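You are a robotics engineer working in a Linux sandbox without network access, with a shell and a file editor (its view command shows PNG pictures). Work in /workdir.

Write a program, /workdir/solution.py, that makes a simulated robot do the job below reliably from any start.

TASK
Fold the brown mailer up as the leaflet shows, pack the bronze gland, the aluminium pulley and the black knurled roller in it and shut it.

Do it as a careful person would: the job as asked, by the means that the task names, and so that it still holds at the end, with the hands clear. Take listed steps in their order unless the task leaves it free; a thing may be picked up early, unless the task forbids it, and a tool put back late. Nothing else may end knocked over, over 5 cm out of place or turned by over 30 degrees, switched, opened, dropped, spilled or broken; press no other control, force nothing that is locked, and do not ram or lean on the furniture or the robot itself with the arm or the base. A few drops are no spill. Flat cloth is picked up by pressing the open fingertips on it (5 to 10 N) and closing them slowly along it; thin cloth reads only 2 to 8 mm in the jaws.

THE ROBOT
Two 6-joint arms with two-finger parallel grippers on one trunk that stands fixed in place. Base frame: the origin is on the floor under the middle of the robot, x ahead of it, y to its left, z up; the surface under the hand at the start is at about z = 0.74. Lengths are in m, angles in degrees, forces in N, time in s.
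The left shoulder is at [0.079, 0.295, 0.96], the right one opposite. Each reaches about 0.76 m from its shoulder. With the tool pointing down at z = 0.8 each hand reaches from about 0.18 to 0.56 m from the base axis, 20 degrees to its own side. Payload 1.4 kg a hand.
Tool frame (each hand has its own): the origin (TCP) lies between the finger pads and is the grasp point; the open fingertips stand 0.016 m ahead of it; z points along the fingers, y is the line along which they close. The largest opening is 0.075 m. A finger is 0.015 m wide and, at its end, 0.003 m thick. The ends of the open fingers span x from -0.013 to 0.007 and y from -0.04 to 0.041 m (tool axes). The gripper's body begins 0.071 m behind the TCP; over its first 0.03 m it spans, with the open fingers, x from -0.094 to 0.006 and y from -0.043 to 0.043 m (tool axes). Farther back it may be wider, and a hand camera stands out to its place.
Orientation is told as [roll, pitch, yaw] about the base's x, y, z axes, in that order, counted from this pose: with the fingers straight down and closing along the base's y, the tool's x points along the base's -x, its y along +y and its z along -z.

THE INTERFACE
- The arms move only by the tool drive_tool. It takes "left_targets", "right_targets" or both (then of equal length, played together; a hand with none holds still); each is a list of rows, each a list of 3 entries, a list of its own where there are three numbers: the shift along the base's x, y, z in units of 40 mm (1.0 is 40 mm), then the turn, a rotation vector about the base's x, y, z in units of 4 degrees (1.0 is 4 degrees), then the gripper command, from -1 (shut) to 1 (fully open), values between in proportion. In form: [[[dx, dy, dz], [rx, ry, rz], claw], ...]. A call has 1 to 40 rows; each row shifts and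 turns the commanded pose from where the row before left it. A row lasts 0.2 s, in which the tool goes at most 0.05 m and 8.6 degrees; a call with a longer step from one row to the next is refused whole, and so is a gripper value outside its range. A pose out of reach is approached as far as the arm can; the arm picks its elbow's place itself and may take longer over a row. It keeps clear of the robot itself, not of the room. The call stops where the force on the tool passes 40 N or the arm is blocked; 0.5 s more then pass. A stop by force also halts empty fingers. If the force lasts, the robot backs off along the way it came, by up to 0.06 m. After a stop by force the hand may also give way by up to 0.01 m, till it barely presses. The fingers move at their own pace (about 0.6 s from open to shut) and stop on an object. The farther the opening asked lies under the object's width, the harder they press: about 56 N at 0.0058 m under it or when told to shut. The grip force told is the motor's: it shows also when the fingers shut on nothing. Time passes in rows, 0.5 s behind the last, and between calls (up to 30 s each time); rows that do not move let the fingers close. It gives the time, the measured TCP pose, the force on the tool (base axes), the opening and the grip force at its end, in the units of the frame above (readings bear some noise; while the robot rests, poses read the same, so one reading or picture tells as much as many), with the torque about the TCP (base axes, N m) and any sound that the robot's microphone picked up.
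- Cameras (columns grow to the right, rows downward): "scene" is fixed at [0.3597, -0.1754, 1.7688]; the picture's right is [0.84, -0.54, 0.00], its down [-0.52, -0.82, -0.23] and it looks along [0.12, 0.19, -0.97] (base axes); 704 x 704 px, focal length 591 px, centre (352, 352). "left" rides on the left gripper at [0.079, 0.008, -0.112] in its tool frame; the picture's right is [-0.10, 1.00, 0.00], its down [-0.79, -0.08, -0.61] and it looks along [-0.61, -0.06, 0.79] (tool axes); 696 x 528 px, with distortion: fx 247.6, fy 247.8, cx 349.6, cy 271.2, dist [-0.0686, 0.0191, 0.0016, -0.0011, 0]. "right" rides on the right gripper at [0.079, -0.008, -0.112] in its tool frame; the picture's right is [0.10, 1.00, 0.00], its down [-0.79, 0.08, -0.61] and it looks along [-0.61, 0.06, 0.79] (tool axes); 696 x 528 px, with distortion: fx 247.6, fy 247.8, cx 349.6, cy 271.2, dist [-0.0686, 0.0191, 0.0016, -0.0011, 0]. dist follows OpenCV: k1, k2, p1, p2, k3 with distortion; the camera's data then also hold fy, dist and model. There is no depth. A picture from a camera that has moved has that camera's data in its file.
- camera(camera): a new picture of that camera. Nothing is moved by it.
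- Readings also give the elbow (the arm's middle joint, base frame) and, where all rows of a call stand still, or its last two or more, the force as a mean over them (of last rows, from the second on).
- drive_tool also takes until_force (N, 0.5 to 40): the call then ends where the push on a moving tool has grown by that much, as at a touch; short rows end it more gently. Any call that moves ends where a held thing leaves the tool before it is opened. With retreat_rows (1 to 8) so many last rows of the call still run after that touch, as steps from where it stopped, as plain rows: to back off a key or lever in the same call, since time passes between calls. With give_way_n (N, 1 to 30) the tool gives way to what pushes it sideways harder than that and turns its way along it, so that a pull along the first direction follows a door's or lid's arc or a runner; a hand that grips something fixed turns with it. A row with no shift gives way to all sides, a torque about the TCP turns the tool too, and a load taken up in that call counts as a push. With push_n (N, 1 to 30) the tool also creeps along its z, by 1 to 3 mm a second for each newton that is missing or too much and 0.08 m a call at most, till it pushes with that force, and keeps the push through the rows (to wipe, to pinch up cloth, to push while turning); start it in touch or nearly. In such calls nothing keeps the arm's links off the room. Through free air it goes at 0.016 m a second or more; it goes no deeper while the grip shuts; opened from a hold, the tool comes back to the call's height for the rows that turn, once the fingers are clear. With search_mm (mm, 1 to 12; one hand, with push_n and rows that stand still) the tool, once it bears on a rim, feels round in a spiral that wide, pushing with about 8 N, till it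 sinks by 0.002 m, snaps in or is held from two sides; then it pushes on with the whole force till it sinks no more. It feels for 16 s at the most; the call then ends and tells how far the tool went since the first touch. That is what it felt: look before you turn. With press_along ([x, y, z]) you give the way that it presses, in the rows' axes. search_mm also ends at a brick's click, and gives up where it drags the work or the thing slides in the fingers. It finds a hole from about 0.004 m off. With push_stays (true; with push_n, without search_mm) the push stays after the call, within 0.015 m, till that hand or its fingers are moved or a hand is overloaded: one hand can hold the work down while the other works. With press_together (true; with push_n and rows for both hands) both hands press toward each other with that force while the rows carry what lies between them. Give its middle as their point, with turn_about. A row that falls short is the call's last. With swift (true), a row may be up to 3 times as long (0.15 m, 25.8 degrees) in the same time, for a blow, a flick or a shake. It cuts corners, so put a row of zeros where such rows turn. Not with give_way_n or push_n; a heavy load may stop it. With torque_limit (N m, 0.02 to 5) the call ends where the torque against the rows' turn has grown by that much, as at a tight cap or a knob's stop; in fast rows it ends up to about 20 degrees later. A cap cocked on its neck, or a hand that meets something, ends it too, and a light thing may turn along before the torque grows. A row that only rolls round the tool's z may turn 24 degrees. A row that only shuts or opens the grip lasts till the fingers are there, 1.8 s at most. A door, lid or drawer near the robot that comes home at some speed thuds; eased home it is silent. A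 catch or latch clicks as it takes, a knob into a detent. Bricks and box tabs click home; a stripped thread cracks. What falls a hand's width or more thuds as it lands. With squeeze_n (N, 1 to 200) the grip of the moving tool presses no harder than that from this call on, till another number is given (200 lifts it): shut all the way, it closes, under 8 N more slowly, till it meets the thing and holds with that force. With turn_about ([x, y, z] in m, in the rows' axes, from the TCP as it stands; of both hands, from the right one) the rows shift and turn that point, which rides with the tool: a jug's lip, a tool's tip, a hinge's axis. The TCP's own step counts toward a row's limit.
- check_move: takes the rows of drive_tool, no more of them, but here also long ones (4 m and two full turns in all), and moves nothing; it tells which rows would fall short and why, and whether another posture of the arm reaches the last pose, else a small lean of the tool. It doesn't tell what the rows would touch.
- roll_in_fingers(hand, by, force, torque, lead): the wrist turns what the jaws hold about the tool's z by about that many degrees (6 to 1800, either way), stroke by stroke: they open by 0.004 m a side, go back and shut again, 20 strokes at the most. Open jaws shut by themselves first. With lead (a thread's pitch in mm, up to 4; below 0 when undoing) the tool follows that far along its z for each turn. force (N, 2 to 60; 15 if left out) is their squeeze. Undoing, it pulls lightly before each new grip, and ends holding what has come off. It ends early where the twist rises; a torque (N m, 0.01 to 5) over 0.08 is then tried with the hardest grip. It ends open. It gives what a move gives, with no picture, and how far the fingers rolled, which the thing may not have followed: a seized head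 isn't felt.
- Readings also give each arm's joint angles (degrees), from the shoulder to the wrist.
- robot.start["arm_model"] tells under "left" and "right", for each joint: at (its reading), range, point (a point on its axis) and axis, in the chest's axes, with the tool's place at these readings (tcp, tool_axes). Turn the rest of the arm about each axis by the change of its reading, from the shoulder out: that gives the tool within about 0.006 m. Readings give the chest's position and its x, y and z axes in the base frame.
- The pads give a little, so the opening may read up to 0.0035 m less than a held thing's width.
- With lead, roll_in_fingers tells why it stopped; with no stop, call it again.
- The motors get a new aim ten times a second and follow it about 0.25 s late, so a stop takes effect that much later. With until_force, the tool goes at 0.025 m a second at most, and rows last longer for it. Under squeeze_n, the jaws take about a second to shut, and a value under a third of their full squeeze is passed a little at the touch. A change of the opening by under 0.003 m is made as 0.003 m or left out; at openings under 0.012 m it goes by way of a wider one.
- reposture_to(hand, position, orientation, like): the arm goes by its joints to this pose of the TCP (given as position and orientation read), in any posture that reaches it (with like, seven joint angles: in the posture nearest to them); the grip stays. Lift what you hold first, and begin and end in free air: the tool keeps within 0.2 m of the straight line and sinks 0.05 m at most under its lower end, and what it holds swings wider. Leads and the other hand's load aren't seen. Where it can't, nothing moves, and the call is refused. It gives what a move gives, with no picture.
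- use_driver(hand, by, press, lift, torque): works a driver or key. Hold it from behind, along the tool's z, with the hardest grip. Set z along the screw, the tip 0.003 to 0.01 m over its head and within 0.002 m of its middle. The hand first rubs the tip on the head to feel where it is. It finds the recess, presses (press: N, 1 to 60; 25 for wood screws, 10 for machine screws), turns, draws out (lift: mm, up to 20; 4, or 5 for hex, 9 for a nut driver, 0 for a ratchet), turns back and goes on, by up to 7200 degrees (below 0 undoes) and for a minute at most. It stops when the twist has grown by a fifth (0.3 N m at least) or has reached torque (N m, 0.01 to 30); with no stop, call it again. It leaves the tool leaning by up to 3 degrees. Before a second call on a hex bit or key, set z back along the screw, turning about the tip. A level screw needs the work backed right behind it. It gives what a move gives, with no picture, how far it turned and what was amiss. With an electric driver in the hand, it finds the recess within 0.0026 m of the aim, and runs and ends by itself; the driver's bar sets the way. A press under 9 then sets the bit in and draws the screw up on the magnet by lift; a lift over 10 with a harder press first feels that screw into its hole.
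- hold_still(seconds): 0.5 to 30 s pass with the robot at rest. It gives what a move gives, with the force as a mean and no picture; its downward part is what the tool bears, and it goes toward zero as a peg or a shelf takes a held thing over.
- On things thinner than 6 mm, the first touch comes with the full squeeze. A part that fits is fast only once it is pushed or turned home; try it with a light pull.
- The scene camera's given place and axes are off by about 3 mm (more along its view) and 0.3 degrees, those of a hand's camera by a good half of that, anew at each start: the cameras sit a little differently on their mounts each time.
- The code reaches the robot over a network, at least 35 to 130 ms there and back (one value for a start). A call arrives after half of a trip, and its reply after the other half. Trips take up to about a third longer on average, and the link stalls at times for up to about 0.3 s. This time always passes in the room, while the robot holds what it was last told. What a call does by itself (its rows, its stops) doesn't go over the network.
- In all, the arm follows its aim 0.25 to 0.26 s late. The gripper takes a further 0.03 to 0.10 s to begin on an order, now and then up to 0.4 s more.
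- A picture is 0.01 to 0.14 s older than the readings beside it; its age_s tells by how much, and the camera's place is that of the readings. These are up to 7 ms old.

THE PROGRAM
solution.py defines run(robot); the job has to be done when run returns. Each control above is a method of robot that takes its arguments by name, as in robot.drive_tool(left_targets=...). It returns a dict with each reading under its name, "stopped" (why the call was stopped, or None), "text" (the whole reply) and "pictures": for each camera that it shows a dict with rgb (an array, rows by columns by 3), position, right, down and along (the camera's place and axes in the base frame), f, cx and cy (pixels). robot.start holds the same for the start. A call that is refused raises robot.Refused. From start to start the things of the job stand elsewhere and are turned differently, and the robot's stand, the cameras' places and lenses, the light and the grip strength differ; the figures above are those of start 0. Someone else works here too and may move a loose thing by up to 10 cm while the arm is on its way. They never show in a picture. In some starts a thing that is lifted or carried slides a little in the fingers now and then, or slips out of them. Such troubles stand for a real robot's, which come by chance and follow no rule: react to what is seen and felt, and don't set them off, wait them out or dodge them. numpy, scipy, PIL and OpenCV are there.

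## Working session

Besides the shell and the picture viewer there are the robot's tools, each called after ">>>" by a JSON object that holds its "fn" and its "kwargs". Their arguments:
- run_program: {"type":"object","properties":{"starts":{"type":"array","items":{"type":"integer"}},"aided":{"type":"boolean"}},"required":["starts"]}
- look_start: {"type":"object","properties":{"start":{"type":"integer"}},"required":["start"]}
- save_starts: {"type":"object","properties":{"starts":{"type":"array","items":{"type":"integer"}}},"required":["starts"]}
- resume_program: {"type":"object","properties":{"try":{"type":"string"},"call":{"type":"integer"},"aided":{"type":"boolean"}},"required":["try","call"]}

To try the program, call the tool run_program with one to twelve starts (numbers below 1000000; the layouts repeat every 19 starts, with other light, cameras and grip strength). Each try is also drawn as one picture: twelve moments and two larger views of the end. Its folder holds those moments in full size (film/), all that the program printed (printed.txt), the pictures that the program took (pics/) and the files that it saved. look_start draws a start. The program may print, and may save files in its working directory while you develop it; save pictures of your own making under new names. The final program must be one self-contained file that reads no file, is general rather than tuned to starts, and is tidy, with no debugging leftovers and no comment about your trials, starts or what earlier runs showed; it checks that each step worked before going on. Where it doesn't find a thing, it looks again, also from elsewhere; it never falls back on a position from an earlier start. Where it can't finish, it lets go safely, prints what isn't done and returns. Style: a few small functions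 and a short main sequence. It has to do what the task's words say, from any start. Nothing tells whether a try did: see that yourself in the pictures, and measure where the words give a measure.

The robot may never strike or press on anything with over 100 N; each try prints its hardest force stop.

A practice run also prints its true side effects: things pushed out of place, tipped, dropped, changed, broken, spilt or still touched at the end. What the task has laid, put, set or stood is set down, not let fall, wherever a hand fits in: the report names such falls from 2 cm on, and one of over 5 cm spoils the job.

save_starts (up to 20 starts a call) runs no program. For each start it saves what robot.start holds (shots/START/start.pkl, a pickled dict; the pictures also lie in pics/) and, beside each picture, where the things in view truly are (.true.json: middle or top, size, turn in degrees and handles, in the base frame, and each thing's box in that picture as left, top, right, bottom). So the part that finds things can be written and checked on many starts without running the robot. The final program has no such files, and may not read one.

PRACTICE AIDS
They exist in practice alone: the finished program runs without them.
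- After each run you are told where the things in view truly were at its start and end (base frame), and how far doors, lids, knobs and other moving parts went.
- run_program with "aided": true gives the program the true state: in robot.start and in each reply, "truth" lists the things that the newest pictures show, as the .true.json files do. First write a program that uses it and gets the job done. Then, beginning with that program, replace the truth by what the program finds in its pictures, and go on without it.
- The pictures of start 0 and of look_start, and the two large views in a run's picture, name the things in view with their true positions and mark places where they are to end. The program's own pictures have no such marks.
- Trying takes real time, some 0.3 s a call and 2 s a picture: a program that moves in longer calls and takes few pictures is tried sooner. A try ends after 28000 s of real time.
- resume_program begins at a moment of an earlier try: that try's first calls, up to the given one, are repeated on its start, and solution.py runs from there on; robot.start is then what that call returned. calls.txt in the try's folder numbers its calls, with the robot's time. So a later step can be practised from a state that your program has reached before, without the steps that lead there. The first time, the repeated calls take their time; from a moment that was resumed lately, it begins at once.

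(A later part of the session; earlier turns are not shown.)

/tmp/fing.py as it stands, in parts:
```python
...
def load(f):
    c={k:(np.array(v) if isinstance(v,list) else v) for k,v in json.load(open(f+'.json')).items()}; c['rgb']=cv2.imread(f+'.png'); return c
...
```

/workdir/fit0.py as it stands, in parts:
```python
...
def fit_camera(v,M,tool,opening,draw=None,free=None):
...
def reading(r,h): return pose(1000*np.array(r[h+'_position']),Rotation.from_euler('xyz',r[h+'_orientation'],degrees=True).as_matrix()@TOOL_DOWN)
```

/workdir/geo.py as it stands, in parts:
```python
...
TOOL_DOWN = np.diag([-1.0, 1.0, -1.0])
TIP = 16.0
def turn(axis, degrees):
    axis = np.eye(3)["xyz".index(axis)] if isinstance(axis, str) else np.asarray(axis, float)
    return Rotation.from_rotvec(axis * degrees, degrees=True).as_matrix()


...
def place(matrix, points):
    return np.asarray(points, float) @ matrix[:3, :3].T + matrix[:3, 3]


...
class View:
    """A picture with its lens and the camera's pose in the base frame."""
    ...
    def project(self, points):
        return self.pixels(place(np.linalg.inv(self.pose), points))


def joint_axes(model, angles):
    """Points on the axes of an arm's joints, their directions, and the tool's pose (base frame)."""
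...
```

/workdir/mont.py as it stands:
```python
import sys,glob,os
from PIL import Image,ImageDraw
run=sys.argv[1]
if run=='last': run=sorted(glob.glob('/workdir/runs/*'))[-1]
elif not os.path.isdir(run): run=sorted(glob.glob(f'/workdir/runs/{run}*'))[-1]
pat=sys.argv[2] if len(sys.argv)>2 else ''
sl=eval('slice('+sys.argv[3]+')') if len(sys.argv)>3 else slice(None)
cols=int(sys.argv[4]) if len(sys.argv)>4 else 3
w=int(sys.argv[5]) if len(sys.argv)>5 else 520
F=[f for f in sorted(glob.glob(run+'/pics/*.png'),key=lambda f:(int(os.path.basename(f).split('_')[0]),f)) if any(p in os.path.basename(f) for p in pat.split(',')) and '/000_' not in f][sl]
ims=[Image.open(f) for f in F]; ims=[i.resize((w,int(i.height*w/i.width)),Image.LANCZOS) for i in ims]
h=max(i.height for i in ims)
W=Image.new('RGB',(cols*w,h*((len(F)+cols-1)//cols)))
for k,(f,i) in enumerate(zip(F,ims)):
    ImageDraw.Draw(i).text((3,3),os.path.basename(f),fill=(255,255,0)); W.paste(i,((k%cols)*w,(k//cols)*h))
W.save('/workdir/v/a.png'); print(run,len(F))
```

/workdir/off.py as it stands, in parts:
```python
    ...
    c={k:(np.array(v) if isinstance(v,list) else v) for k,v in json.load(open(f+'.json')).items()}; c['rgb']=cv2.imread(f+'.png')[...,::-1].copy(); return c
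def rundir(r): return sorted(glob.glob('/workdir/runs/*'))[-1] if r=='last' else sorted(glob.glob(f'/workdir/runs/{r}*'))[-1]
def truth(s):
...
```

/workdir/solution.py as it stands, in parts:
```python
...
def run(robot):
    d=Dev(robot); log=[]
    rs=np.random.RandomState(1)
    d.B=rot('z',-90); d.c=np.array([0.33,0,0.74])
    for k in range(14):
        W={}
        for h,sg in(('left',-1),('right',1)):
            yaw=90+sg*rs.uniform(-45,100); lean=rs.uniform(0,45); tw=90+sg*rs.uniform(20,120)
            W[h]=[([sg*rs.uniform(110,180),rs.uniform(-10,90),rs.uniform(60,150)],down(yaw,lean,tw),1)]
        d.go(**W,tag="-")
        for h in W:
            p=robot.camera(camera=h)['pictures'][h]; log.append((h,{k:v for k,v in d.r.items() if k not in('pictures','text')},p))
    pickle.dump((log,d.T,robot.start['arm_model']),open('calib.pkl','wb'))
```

```bash
cd /workdir
cat > /tmp/t3.py <<'E'
import sys; sys.path.insert(0,'/workdir')
from fit0 import *; from off import *
ALL=pickle.load(open('/tmp/all.pkl','rb')); out={}
for key,rows in ALL.items():
    As=[];bs=[]
    for x,n,m,P,A,tool,q in rows:
        c=place(tool,(0,0,TIP)); R=tool[:3,:3]; cam=place(tool,(79,0,-112))
        cols=[np.r_[np.cross(np.radians(A[j]),c-P[j]),A[j]] for j in(0,1,3,4,5,6)]+[np.eye(6)[i] for i in range(3)]
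        cols+=[np.r_[R[:,i],0,0,0] for i in range(3)]+[np.r_[np.cross(np.radians(R[:,i]),c-cam),R[:,i]] for i in range(3)]
        As.append(np.array(cols).T); bs.append(x)
    A=np.vstack(As); b=np.hstack(bs); w=np.tile([1/.5]*3+[1/.2]*3,len(bs))
    pri=np.diag(1/np.array([2]*6+[10]*3+[1.2]*3+[.2]*3)**2)
    p=np.linalg.solve(A.T@(A*w[:,None]**2)+pri,A.T@(b*w*w)); out[key]=np.round(p,2).tolist()
open('/workdir/cal.py','w').write('CAL='+repr(out)+'\n'); print(out)
E
python3 /tmp/t3.py
cat > dev1.py <<'E'
np.set_printoptions(precision=1,suppress=True,linewidth=200)
JOINTS=[0,1,3,4,5,6]
def down(yaw=0,lean=0,toward=0):
    "tool down; yaw: direction (box deg) in which the body side (-x) points; fingers then lean by `lean` to point toward direction `toward`"
    return turn('z',toward)@turn('y',-lean)@turn('z',-toward)@turn('z',yaw)@TOOL_DOWN
def rotvec(R): return Rotation.from_matrix(R).as_rotvec(degrees=True)
class Arm:
    def __init__(s,h,r,cal):
        s.h=h; s.model=r['arm_model'][h] if 'arm_model' in r else ARM[h]; s.cal=np.array(cal); s.update(r); s.cmd=s.read.copy(); s.grip=np.clip(r[h+'_opening']/0.0375-1,-1,1); s.grip=-1 if s.grip<-0.8 else s.grip
    def update(s,r):
        s.read=reading(r,s.h)@pose((0,0,TIP)); s.q=np.array(r[s.h+'_joint angles']); s.force=np.array(r[s.h+'_ft_force']); s.opening=1000*r[s.h+'_opening']
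    def jac(s,q):
        P,A,T=joint_axes(s.model,q); T=T@pose((0,0,TIP))
        return np.r_[np.cross(np.radians(A),T[:3,3]-P).T,A.T][:,JOINTS],T
    def ik(s,T,q):
        q=q.copy()
        for i in range(12):
            J,F=s.jac(q); e=np.r_[T[:3,3]-F[:3,3],rotvec(T[:3,:3]@F[:3,:3].T)]
            if np.abs(e).max()<0.2: break
            dq=np.linalg.solve(J.T@J+1e-3*np.eye(6),J.T@e); q[JOINTS]+=dq*min(1,25/np.abs(dq).max())
        return q
    def err(s,q): return s.jac(q)[0]@s.cal[:6]+np.r_[s.cal[6:9],0,0,0]
    def true(s):
        e=s.err(s.q); return pose(s.read[:3,3]+e[:3],turn(e[3:],1)@s.read[:3,:3])
    def command(s,T,q,F=None):
        q=s.ik(T,q); e=s.err(q); return pose(T[:3,3]-e[:3],turn(e[3:],-1)@T[:3,:3]),q
SHORT={'front wall':'F','back wall':'B','lid':'Lid','tuck flap':'Fl'}
class Dev:
    def __init__(s,robot,start,M=None):
        s.robot=robot; s.r=robot.start; s.T={}; s.take(s.r)
        s.arm={h:Arm(h,s.r,CAL[start,h]) for h in('left','right')}
        if 'brown mailer' not in s.T: s.look(quiet=True)
        s.frame()
    def take(s,r):
        t=r.get('truth') or []
        if isinstance(t,dict): t=t['things']
        for x in t: s.T[x['name']]=x
        return t
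    def frame(s):
        m=s.T['brown mailer']; s.M=pose([*(1000*np.array(m['centre'][:2])),740],turn('z',m['yaw']))
    def look(s,*cams,quiet=False):
        seen={}
        for c in cams or ['scene']:
            s.pic=s.robot.camera(camera=c)
            for x in s.take(s.pic): seen[x['name']]=x
        m=s.T['brown mailer']; A={}
        for n,x in sorted(seen.items()):
            if 'now' in x and abs(x['now'])>0.9: w=n[13:]; A[SHORT.get(w,''.join(k[0] for k in w.split()))]=round(x['now'])
        if not quiet: print('  LOOK',place(np.linalg.inv(s.M),1000*np.array(m['centre']))[:2].round(),m['yaw'],'tilt',m['tilt'],' '.join(f'{k}={v}' for k,v in A.items()))
    def seen(s,h):
        "tip by the hand camera, flat blank only"
        p=s.robot.camera(camera=h); s.take(p); a=s.arm[h]; tool=reading(s.r,h)
        x,n,m,e=fit_camera(View(p['pictures'][h]),s.M,tool,a.opening); R=tool[:3,:3]
        x=x-np.r_[R@a.cal[9:12]+np.cross(np.radians(R@a.cal[12:]),R@[-79,0,128]),R@a.cal[12:]]; x-=a.err(a.q)
        print('  SEEN extra',x[:3]@s.M[:3,:3],x[3:]@s.M[:3,:3],n,m)
    def tip(s,h,off=(0,0,0)): return place(np.linalg.inv(s.M)@s.arm[h].true(),off)
    def go(s,left=None,right=None,step=40,off=(0,0,0),tag='',**kw):
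        P={h:v for h,v in(('left',left),('right',right)) if v}
        rows={h:[] for h in P}; Q={h:s.arm[h].q for h in P}
        for i in range(max(map(len,P.values()))):
            D={};n=1
            for h,v in P.items():
                a=s.arm[h]; w=v[min(i,len(v)-1)]; C,Q[h]=a.command(s.M@pose(w[0],w[1])@pose(-np.array(off if h==list(P)[0] else (0,0,0),float)),Q[h])
                if len(w)>2: a.grip=w[2]
                dp=place(C,(0,0,-TIP))-place(a.cmd,(0,0,-TIP)); dr=rotvec(C[:3,:3]@a.cmd[:3,:3].T)
                n=max(n,int(np.ceil(np.linalg.norm(dp)/step-1e-6)),int(np.ceil(np.linalg.norm(dr)/8))); D[h]=dp,dr; a.cmd=C
            for h,(dp,dr) in D.items(): rows[h]+=[[list(dp/n/40),list(dr/n/4),float(s.arm[h].grip)]]*n
        N=len(rows[h])
        for i in range(0,N,40):
            s.r=s.robot.drive_tool(**{h+'_targets':v[i:i+40] for h,v in rows.items()},**kw)
            for a in s.arm.values(): a.update(s.r)
            if s.r['stopped']:
                print('  STOP',s.r['stopped'])
                for h in P: s.arm[h].cmd=s.arm[h].read.copy()
                break
        ex=[l for l in s.r['text'].split('\n') if not l.startswith(('left_','right_','chest','time','left joints','right joints','truth'))]
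        if tag!='-' or ex: print(tag,*[f"{h[0]} {s.tip(h,off)} F{s.arm[h].force@s.M[:3,:3]} o{s.arm[h].opening:.0f}" for h in P],*[e[:200] for e in ex])
        return s.r
E
python3 - <<'E'
import pickle
am=pickle.load(open('/workdir/shots/16/start.pkl','rb'))['arm_model']
open('/workdir/cal.py','a').write('ARM='+repr(am)+'\n')
E
cat > mk.sh <<'E'
#!/bin/bash
cd /workdir; cat "$@" | grep -v '^from geo import' > /workdir/solution.py; python3 -m py_compile solution.py
E
cat > e.py <<'E'
def arc(hx,y,r,a0,a1,sg,Rf,z0=0):
    return [([sg*(hx+r*np.cos(np.radians(a))),y,z0+r*np.sin(np.radians(a))],Rf(a)) for a in np.arange(a0,a1+0.1,10)]
def run(robot):
    d=Dev(robot,16)
    Rr=down(180)
    d.go(right=[([60,0,120],Rr,-1),([60,0,4],Rr)],step=20,tag='-')
    d.go(right=[([60,0,4],Rr)]*10,push_n=20,push_stays=True); d.seen('right')
    y,hx,L=80,95,50; Rf=lambda a:down(90,8,0); R=Rf(0)
    d.go(left=[([-hx-L-10,y,120],R,-1),([-hx-L-10,y,10],R)]); d.seen('left')
    d.go(left=[([-hx-L-10,y,-4],R)],step=4); d.seen('left')
    for x in (0,10,20,30): d.go(left=[([-hx-L+x,y,-3],R)],step=4)
    d.seen('left')
    for x,z in [(30,4),(30,10),(32,18),(35,26),(42,30),(50,30),(60,30)]:
        d.go(left=[([-hx-L+x,y,z],R)],step=4); d.look('left')
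    d.go(left=[([-hx-40,y,60],R),([-hx-60,y,120],R)],step=10); d.look('left')
E
./mk.sh geo.py fit0.py cal.py dev1.py e.py
```

```text
{(16, 'left'): [0.84, -0.6, 1.8, -0.66, 3.43, 1.06, 6.22, -4.0, 3.1, -0.86, -0.4, 0.09, 0.03, -0.05, 0.01], (16, 'right'): [0.02, -0.63, 1.28, -1.37, -0.12, 1.59, 0.38, -2.88, 2.06, 0.97, -1.33, -3.09, 0.08, 0.28, 0.1], (10, 'left'): [-0.48, -0.1, 0.9, -1.15, -1.08, -3.91, 0.45, -2.22, 2.86, -2.06, 1.2, 1.02, 0.19, -0.07, -0.03], (10, 'right'): [-0.33, -1.01, 2.1, 1.61, -0.75, 3.89, 17.03, -3.8, 0.36, 1.23, -2.06, 1.17, 0.23, 0.27, 0.16], (11, 'left'): [0.6, -0.33, 1.7, 1.53, 1.38, 0.21, 15.57, -0.89, 2.72, -0.44, -0.49, -1.28, 0.18, -0.0, 0.03], (11, 'right'): [-0.14, -0.41, 0.8, 2.52, 0.42, 1.32, 14.59, 2.23, -1.99, -1.87, 0.11, 1.56, 0.01, 0.08, 0.0]}
```

>>> {"fn": "run_program", "kwargs": {"starts": [16], "aided": true}}

```text
start 16: the program ran to its end; ended at 27 s after 28 calls; force stops 0; side effects: parts mailer is still touched; picture: runs/009_start16/film.png
truly, at the start (base frame, m): brown mailer middle [0.313, 0.054, 0.741], turned -97.0 degrees; bronze gland middle [0.54, 0.201, 0.748], turned 119.0 degrees; brown mailer inside top [0.317, 0.054, 0.743], turned -97.0 degrees; aluminium pulley middle [0.314, 0.379, 0.748], turned 23.0 degrees; black knurled roller middle [0.449, -0.222, 0.748], turned 167.0 degrees; brown mailer left wall top middle [0.334, 0.221, 0.741], turned to 0.0 degrees (shut 90.0, open 0.0); brown mailer left outer wall middle [0.329, 0.184, 0.741], turned to -0.0 degrees (shut 90.0, open 0.0); brown mailer left inner wall middle [0.338, 0.256, 0.741], turned to 0.0 degrees (shut 90.0, open 0.0); brown mailer left back ear middle [0.413, 0.161, 0.741], turned to 0.0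 degrees (shut 90.0, open 0.0); brown mailer left front ear middle [0.243, 0.183, 0.741], turned to -0.0 degrees (shut 90.0, open 0.0); brown mailer right outer wall middle [0.297, -0.076, 0.741], turned to -0.0 degrees (shut 90.0, open 0.0); brown mailer right front ear middle [0.213, -0.053, 0.741], turned to -0.0 degrees (shut 90.0, open 0.0); brown mailer right wall top middle [0.292, -0.113, 0.741], turned to 0.0 degrees (shut 90.0, open 0.0); brown mailer front wall middle [0.227, 0.065, 0.741], turned to 0.0 degrees (shut 90.0, open 0.0); brown mailer right inner wall middle [0.288, -0.148, 0.741], turned to 0.0 degrees (shut 90.0, open 0.0); brown mailer right back ear middle [0.383, -0.075, 0.741], turned to 0.0 degrees (shut 90.0, open 0.0)
truly, at the end (base frame, m): brown mailer middle [0.313, 0.054, 0.741], turned -97.0 degrees; bronze gland middle [0.54, 0.201, 0.748], turned 119.0 degrees; brown mailer inside top [0.317, 0.053, 0.743], turned -97.0 degrees; aluminium pulley middle [0.314, 0.379, 0.748], turned 23.0 degrees; black knurled roller middle [0.449, -0.222, 0.748], turned 167.0 degrees; brown mailer right outer wall middle [0.297, -0.077, 0.741], turned to 0.0 degrees (shut 90.0, open 0.0); brown mailer back wall middle [0.4, 0.043, 0.741], turned to -0.0 degrees (shut 90.0, open 0.0); brown mailer front wall middle [0.227, 0.065, 0.741], turned to 0.0 degrees (shut 90.0, open 0.0); brown mailer right back ear middle [0.383, -0.075, 0.742], turned to 0.0 degrees (shut 90.0, open 0.0); brown mailer right front ear middle [0.213, -0.053, 0.741], turned to 0.0 degrees (shut 90.0, open 0.0); brown mailer right wall top middle [0.292, -0.113, 0.741], turned to -0.0 degrees (shut 90.0, open 0.0); brown mailer left back ear middle [0.413, 0.159,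 0.752], turned to 24.7 degrees (shut 90.0, open 0.0); brown mailer right inner wall middle [0.288, -0.148, 0.741], turned to -0.0 degrees (shut 90.0, open 0.0); brown mailer left wall top middle [0.334, 0.22, 0.741], turned to -0.0 degrees (shut 90.0, open 0.0); brown mailer left outer wall middle [0.33, 0.184, 0.741], turned to -0.0 degrees (shut 90.0, open 0.0); brown mailer left inner wall middle [0.339, 0.256, 0.741], turned to -0.0 degrees (shut 90.0, open 0.0)
truly, parts that move: brown mailer left wall top turns from 90 (shut) to 0 (open) degrees: 0 at the start, 0 to 0 on the way, -0 at the end; brown mailer left outer wall turns from 90 (shut) to 0 (open) degrees: -0 at the start, -0 to -0 on the way, -0 at the end; brown mailer left inner wall turns from 90 (shut) to 0 (open) degrees: 0 at the start, 0 to 0 on the way, -0 at the end; brown mailer left back ear turns from 90 (shut) to 0 (open) degrees: 0 at the start, 0 to 42.4 on the way, 24.7 at the end; brown mailer left front ear turns from 90 (shut) to 0 (open) degrees: -0 at the start, -0 to -0 on the way, -0 at the end; brown mailer right outer wall turns from 90 (shut) to 0 (open) degrees: -0 at the start, -0 to -0 on the way, 0 at the end; brown mailer right front ear turns from 90 (shut) to 0 (open) degrees: -0 at the start, -0 to -0 on the way, 0 at the end; brown mailer right wall top turns from 90 (shut) to 0 (open) degrees: 0 at the start, 0 to 0 on the way, -0 at the end
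 r [58.2  0.6  3.3] F[ 1.  -1.3 16.1] o0
  SEEN extra [0.1 0.3 0.2] [-0.1 -0.1  0. ] 187 207
 l [-154.    82.3   12.5] F[ 0.   0.7 -0.5] o0
  SEEN extra [-0.2 -0.4  0.2] [-0.   0.   0.2] 175 182
 l [-154.5   81.8   -0.1] F[0.2 0.8 2. ] o0
  SEEN extra [-0.1 -0.2  0.3] [0.  0.  0.2] 154 159
 l [-152.2   81.2    0.2] F[-2.6  1.6  2.9] o0
 l [-144.3   81.6    0.3] F[-1.5  1.   1.6] o0
 l [-143.4   81.5    0. ] F[-4.7 -0.8  2.8] o0
 l [-142.9   81.6   -0.1] F[-6.7 -0.7  3.2] o0
  SEEN extra [-4.4  0.   0.1] [0.  0.4 0.4] 134 139
 l [-143.    81.3    0.6] F[-5.7  0.3 -0.6] o0
  LOOK [0. 0.] -97.0 tilt 0 
 l [-142.7   81.3    3. ] F[-4.7  0.3 -0.3] o0
  LOOK [0. 0.] -97.0 tilt 0 lbe=2
 l [-141.3   81.3   11.5] F[-6.   0.2 -0.1] o0
  LOOK [0. 0.] -97.0 tilt 0 lbe=12
 l [-138.5   81.7   20.5] F[-6.3  0.5  0.9] o0
  LOOK [0. 0.] -97.0 tilt 0 lbe=24
 l [-133.6   81.9   28.8] F[-6.5  0.3  2.8] o0
  LOOK [0. 0.] -97.0 tilt 0 lbe=35
 l [-132.1   81.8   30.1] F[-7.6  1.   4. ] o0
  LOOK [0. 0.] -97.0 tilt 0 lbe=37
 l [-128.4   81.9   33.6] F[-9.2  0.7  6.2] o0
  LOOK [0. 0.] -97.0 tilt 0 lbe=42
 l [-156.    77.6  114.8] F[-0.8 -0.9 -1.1] o0
  LOOK [0. 0.] -97.0 tilt 0 lbe=25
```

```bash
cd /workdir
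cat > /tmp/t.py <<'E'
import sys; sys.path.insert(0,'/workdir')
from geo import *; from off import *
out=[]
for s in range(19):
    v=View(pickle.load(open(f'/workdir/shots/{s}/start.pkl','rb'))['pictures']['scene'])
    Y,X=np.meshgrid(np.arange(700,-700,-3.5),np.arange(1000,0,-3.5))
    uv=v.project(np.stack([X,Y,0*X+740],-1)).astype(np.float32)
    im=cv2.remap(v.rgb,uv[...,0],uv[...,1],cv2.INTER_LINEAR)
    for x in range(100,1000,100):
        for y in range(-600,700,100): cv2.circle(im,(int((700-y)/3.5),int((1000-x)/3.5)),2 if (x,y)==(300,0) else 1,(255,255,0) if y==0 or x==300 else (255,0,0),-1)
    cv2.putText(im,str(s),(5,20),0,.7,(255,255,0),2); out.append(im)
out.append(0*im)
cv2.imwrite('/workdir/v/a.png',np.vstack([np.hstack(out[i:i+5]) for i in range(0,20,5)])[...,::-1])
E
python3 /tmp/t.py
```

```text
(no output)
```

View /workdir/v/a.png

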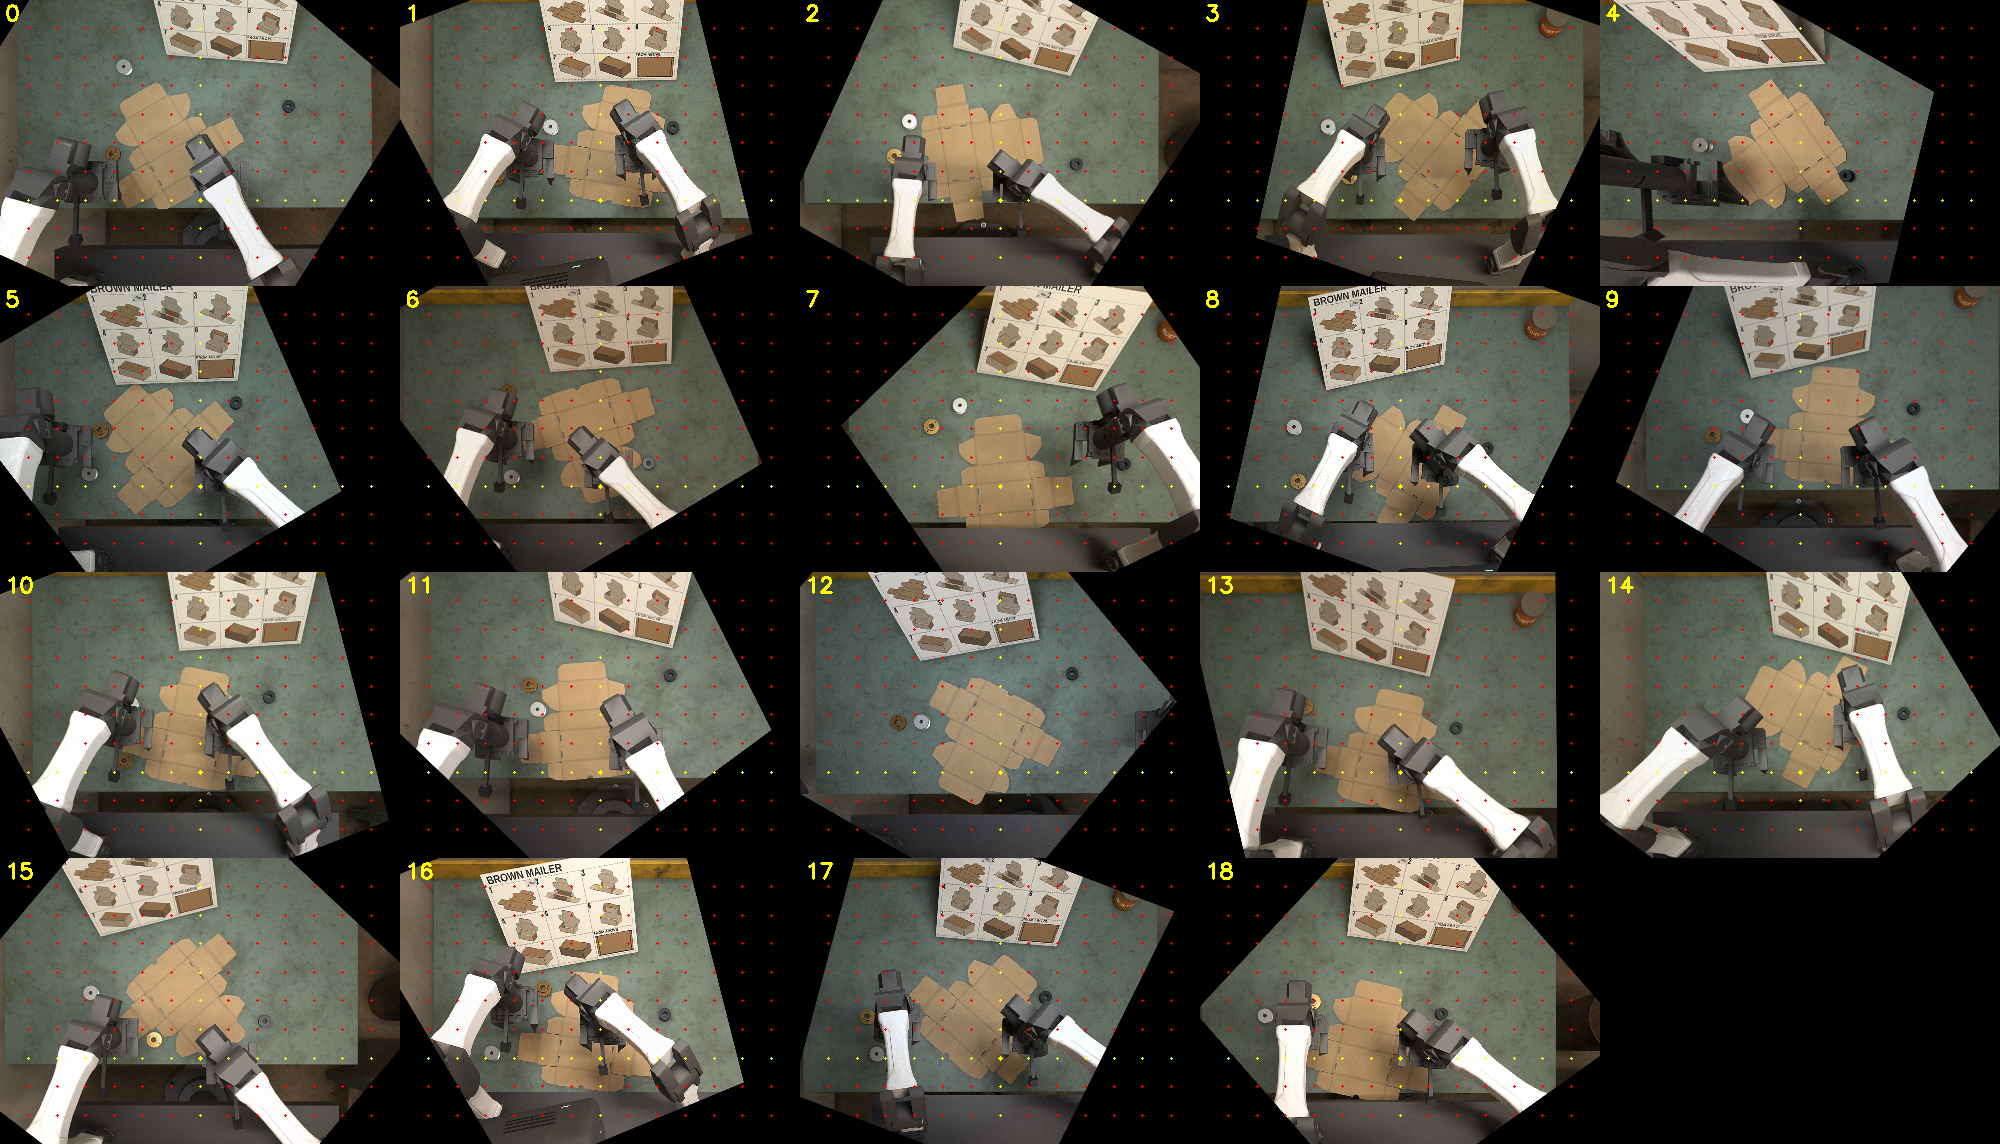

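```bash
cd /workdir; ls; cat geo.py; cat fit0.py
```

```text
__pycache__
cal.py
dev0.py
dev1.py
e.py
fit0.py
geo.py
mk.sh
mont.py
off.py
pics
rect.py
runs
shots
solution.py
start0
v
import cv2
import numpy as np
from scipy import ndimage
from scipy.spatial.transform import Rotation

# Lengths are in mm and angles in degrees. Mailer frame: origin on the table under the middle of
# its floor, X along its length, Y toward the lid, Z up.
TABLE_Z = 740.0
CARD = 3.0
TOOL_DOWN = np.diag([-1.0, 1.0, -1.0])
TIP = 16.0


def turn(axis, degrees):
    axis = np.eye(3)["xyz".index(axis)] if isinstance(axis, str) else np.asarray(axis, float)
    return Rotation.from_rotvec(axis * degrees, degrees=True).as_matrix()


def pose(position=(0, 0, 0), axes=np.eye(3)):
    matrix = np.eye(4)
    matrix[:3, :3], matrix[:3, 3] = axes, position
    return matrix


def place(matrix, points):
    return np.asarray(points, float) @ matrix[:3, :3].T + matrix[:3, 3]


def about(point, axes):
    return pose(np.asarray(point, float) - axes @ np.asarray(point, float), axes)


def mirrored(half):
    return half + [(-x, y) for x, y in half[::-1]]


def die_cut():
    """Panels by name: (parent, point on the crease, axis of the crease, outline when flat)."""
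    panels = {
        "floor": (None, None, None, mirrored([(98.3, -54), (98.3, 54)])),
        "front": ("floor", (0, -54), (-1, 0), mirrored([(95, -120), (95, -54)])),
        "back": ("floor", (0, 54), (1, 0), mirrored([(95, 54), (95, 120)])),
        "lid": ("back", (0, 120), (1, 0), mirrored([(87, 120), (87, 224.5)])),
        "flap": ("lid", (0, 224.5), (1, 0), mirrored([(82.5, 224.5), (82.5, 264), (80, 274), (73, 281), (63, 284)])),
    }
    ear = [(95, 57), (141, 57), (145, 61), (145, 102), (121, 116), (95, 118)]
    sides = {
        "outer": ("floor", [(98.3, -55), (164.3, -55), (164.3, 55), (98.3, 55)]),
        "top": ("outer", [(164.3, -51), (171, -51), (171, 51), (164.3, 51)]),
        "inner": ("top", [(171, -51), (235.5, -48.3), (235.5, 48.3), (171, 51)]),
        "back ear": ("back", ear),
        "front ear": ("front", [(x, -y) for x, y in ear[::-1]]),
        "wing": ("lid", [(87, 122), (99, 124), (110, 129), (122, 138), (133, 151), (144, 167), (144, 198), (87, 218)]),
    }
    for side, sign in (("left", -1), ("right", 1)):
        for name, (parent, outline) in sides.items():
            parent = f"{side} {parent}" if parent in sides else parent
            corners = [(sign * x, y) for x, y in outline][::sign]
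            panels[f"{side} {name}"] = (parent, (sign * outline[0][0], 0), (0, -sign), corners)
    return panels


PANELS = die_cut()


def panel_poses(folds):
    """Where each panel's flat coordinates lie in the mailer frame, for the given crease angles."""
    poses = {}
    for name, (parent, point, axis, _) in PANELS.items():
        if parent is None:
            poses[name] = pose((0, 0, CARD / 2))
        else:
            poses[name] = poses[parent] @ about((*point, 0), turn((*axis, 0), folds.get(name, 0.0)))
    return poses


class View:
    """A picture with its lens and the camera's pose in the base frame."""

    def __init__(self, picture):
        self.rgb = picture["rgb"]
        self.focal = np.array([picture["f"], picture.get("fy", picture["f"])])
        self.centre = np.array([picture["cx"], picture["cy"]]) - 0.5
        self.dist = np.array(picture.get("dist", np.zeros(5)), float)
        axes = Rotation.from_matrix(np.array([picture[k] for k in ("right", "down", "along")]).T).as_matrix()
        self.pose = pose(1000 * np.array(picture["position"]), axes)

    def pixels(self, points):
        """Pixels of points given in the camera's own frame."""
        depth = np.maximum(points[..., 2], 1.0)
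        x, y = (np.clip(points[..., i] / depth, -2, 2) for i in (0, 1))
        k1, k2, p1, p2, _ = self.dist
        r = x * x + y * y
        gain = 1 + k1 * r + k2 * r * r
        bent = x * gain + 2 * p1 * x * y + p2 * (r + 2 * x * x), y * gain + p1 * (r + 2 * y * y) + 2 * p2 * x * y
        return np.stack(bent, -1) * self.focal + self.centre

    def project(self, points):
        return self.pixels(place(np.linalg.inv(self.pose), points))


def joint_axes(model, angles):
    """Points on the axes of an arm's joints, their directions, and the tool's pose (base frame)."""
    chain, points, axes = pose((0, 0, 960)), [], []
    for point, axis, at, angle in zip(model["point"], model["axis"], model["at"], angles):
        point = 1000 * np.array(point)
        points.append(place(chain, point))
        axes.append(chain[:3, :3] @ axis)
        chain = chain @ about(point, turn(axis, angle - at))
    return np.array(points), np.array(axes), chain @ pose(1000 * np.array(model["tcp"]), np.array(model["tool_axes"]).T)
from geo import *
NAMES=list(PANELS)
def cut_edges(spacing=4.0):
    rows=[]
    for index,(name,(parent,point,axis,outline)) in enumerate(PANELS.items()):
        rings=[outline]+([[(x-2.4,y-11.3),(x-2.4,y+11.3),(x+2.4,y+11.3),(x+2.4,y-11.3)] for x in(-92,92) for y in(-28.4,28.4)] if parent is None else [])
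        for k,ring in enumerate(rings):
            ring=np.array(ring,float)
            for a,b in zip(ring,np.roll(ring,-1,0)):
                L=np.linalg.norm(b-a); n=max(1,int(L/spacing)); t=(b-a)/L; out=np.array([t[1],-t[0]])
                for s in (np.arange(n)+.5)/n:
                    p=a+s*(b-a)
                    crease=k==0 and any(cv2.pointPolygonTest(np.float32(o[3]),tuple(p+0.5*out),False)>0 for o in PANELS.values())
                    notch=(abs(p[0])<14 and p[1]<-119) or (abs(p[0])>235 and 16<abs(p[1])<41)
                    if not notch: rows.append((index,*p,*out,crease))
    return np.array(rows)
EDGES=cut_edges()
def hand_mask(v,tool,opening):
    m=np.zeros(v.rgb.shape[:2],np.uint8); g=opening/2
    parts=[[(x,s*(g+y),z) for x,y,z in[(7,-1,17),(7,3,17),(-7,-1,17),(-7,3,17),(8,0,-72),(8,32,-72),(8,32,-55),(-92,0,-55),(-92,32,-55)]] for s in(-1,1)]
    parts.append([(x,y,z) for x in(8,-95) for y in(-62,62) for z in(-68,-95)])
    for p in parts:
        uv=v.project(place(tool,p)); cv2.fillConvexPoly(m,cv2.convexHull(np.round(uv).astype(np.int32)),1)
    return cv2.dilate(m,np.ones((9,9),np.uint8))>0
def sample(im,uv): return cv2.remap(im,uv[...,0].astype(np.float32),uv[...,1].astype(np.float32),cv2.INTER_LINEAR,borderMode=cv2.BORDER_REPLICATE)
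def fit_camera(v,M,tool,opening,draw=None,free=None):
    "returns correction x (shift mm, rotvec deg about the tip) of the camera, flat blank"
    E=EDGES[EDGES[:,5]==0]; P=place(M,np.c_[E[:,1:3],np.full(len(E),CARD)]); N=np.c_[E[:,3:5],0*E[:,0]]@M[:3,:3].T; Tn=np.cross(N,[0,0,1])
    rgb=v.rgb.astype(np.float32); L=np.log(cv2.GaussianBlur(rgb,(0,0),1.0)+12)
    coarse=cv2.GaussianBlur(np.clip((L[...,0]-L[...,1]),-0.05,0.15),(0,0),1.5)
    lin=cv2.GaussianBlur(rgb[...,0],(0,0),0.7)
    hid=hand_mask(v,tool,opening).astype(np.float32) if tool is not None else 0*lin
    c=place(tool,(0,0,TIP)) if tool is not None else M[:3,3]
    def pr(x,Q): return v.pixels(place(np.linalg.inv(pose(x[:3])@about(c,turn(x[3:],1))@v.pose),Q))
    x=np.zeros(6); H,W=lin.shape
    for K in [30,20,12,8,5,4,3,3]:
        uv=pr(x,P); t=pr(x,P+Tn)-uv; n=np.c_[t[:,1],-t[:,0]]; n/=np.linalg.norm(n,axis=1)[:,None]+1e-9
        n*=np.sign(((pr(x,P+N)-uv)*n).sum(1))[:,None]
        s=np.arange(-K,K+.1,.5); Q=uv[:,None]+s[None,:,None]*n[:,None]
        prof=sample(coarse if K>6 else lin,Q); g=prof[:,:-2]-prof[:,2:]
        if K<=6: g=g/(prof.max(1)[:,None]+10)
        g=g*(sample(hid,Q)[:,1:-1]<0.1)
        j=np.argmax(g*np.exp(-.5*(s[1:-1]/K)**2),1); r=np.arange(len(j)); j=np.clip(j,1,g.shape[1]-2)
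        a,b,cc=g[r,j-1],g[r,j],g[r,j+1]; d=s[j+1]+0.25*np.clip((a-cc)/np.minimum(a-2*b+cc,-1e-9),-1,1)
        depth=place(np.linalg.inv(v.pose),P)[:,2]
        ok=(b>(0.012 if K>6 else 0.04))&(uv>4).all(1)&(uv[:,0]<W-4)&(uv[:,1]<H-4)&(depth>30)&(sample(hid,uv[None])[0]<.1)
        tgt=uv+d[:,None]*n
        for it in range(5):
            u0=pr(x,P[ok]); res=((tgt[ok]-u0)*n[ok]).sum(1)
            J=np.stack([((pr(x+0.05*e,P[ok])-u0)*n[ok]).sum(1)/0.05 for e in np.eye(6)],1)
            sc=max(K/6,0.6); w=1/(1+(res/sc)**2)/sc**2/4
            pri=np.diag(1/np.array([6,6,6,3,3,3.])**2)
            x=x+np.linalg.solve(J.T@(w[:,None]*J)+pri,J.T@(w*res)-pri@x)
    if draw is not None:
        im=v.rgb.copy()
        for p,q in zip(pr(x,P[ok]),np.abs(res)<1): cv2.circle(im,tuple(np.round(p*16).astype(int)),16,(0,0,255) if q else (255,0,0),-1,cv2.LINE_AA,4)
        draw.append(im)
    return x,int((np.abs(res)<1).sum()),int(ok.sum()),np.median(np.abs(res))
def reading(r,h): return pose(1000*np.array(r[h+'_position']),Rotation.from_euler('xyz',r[h+'_orientation'],degrees=True).as_matrix()@TOOL_DOWN)
```

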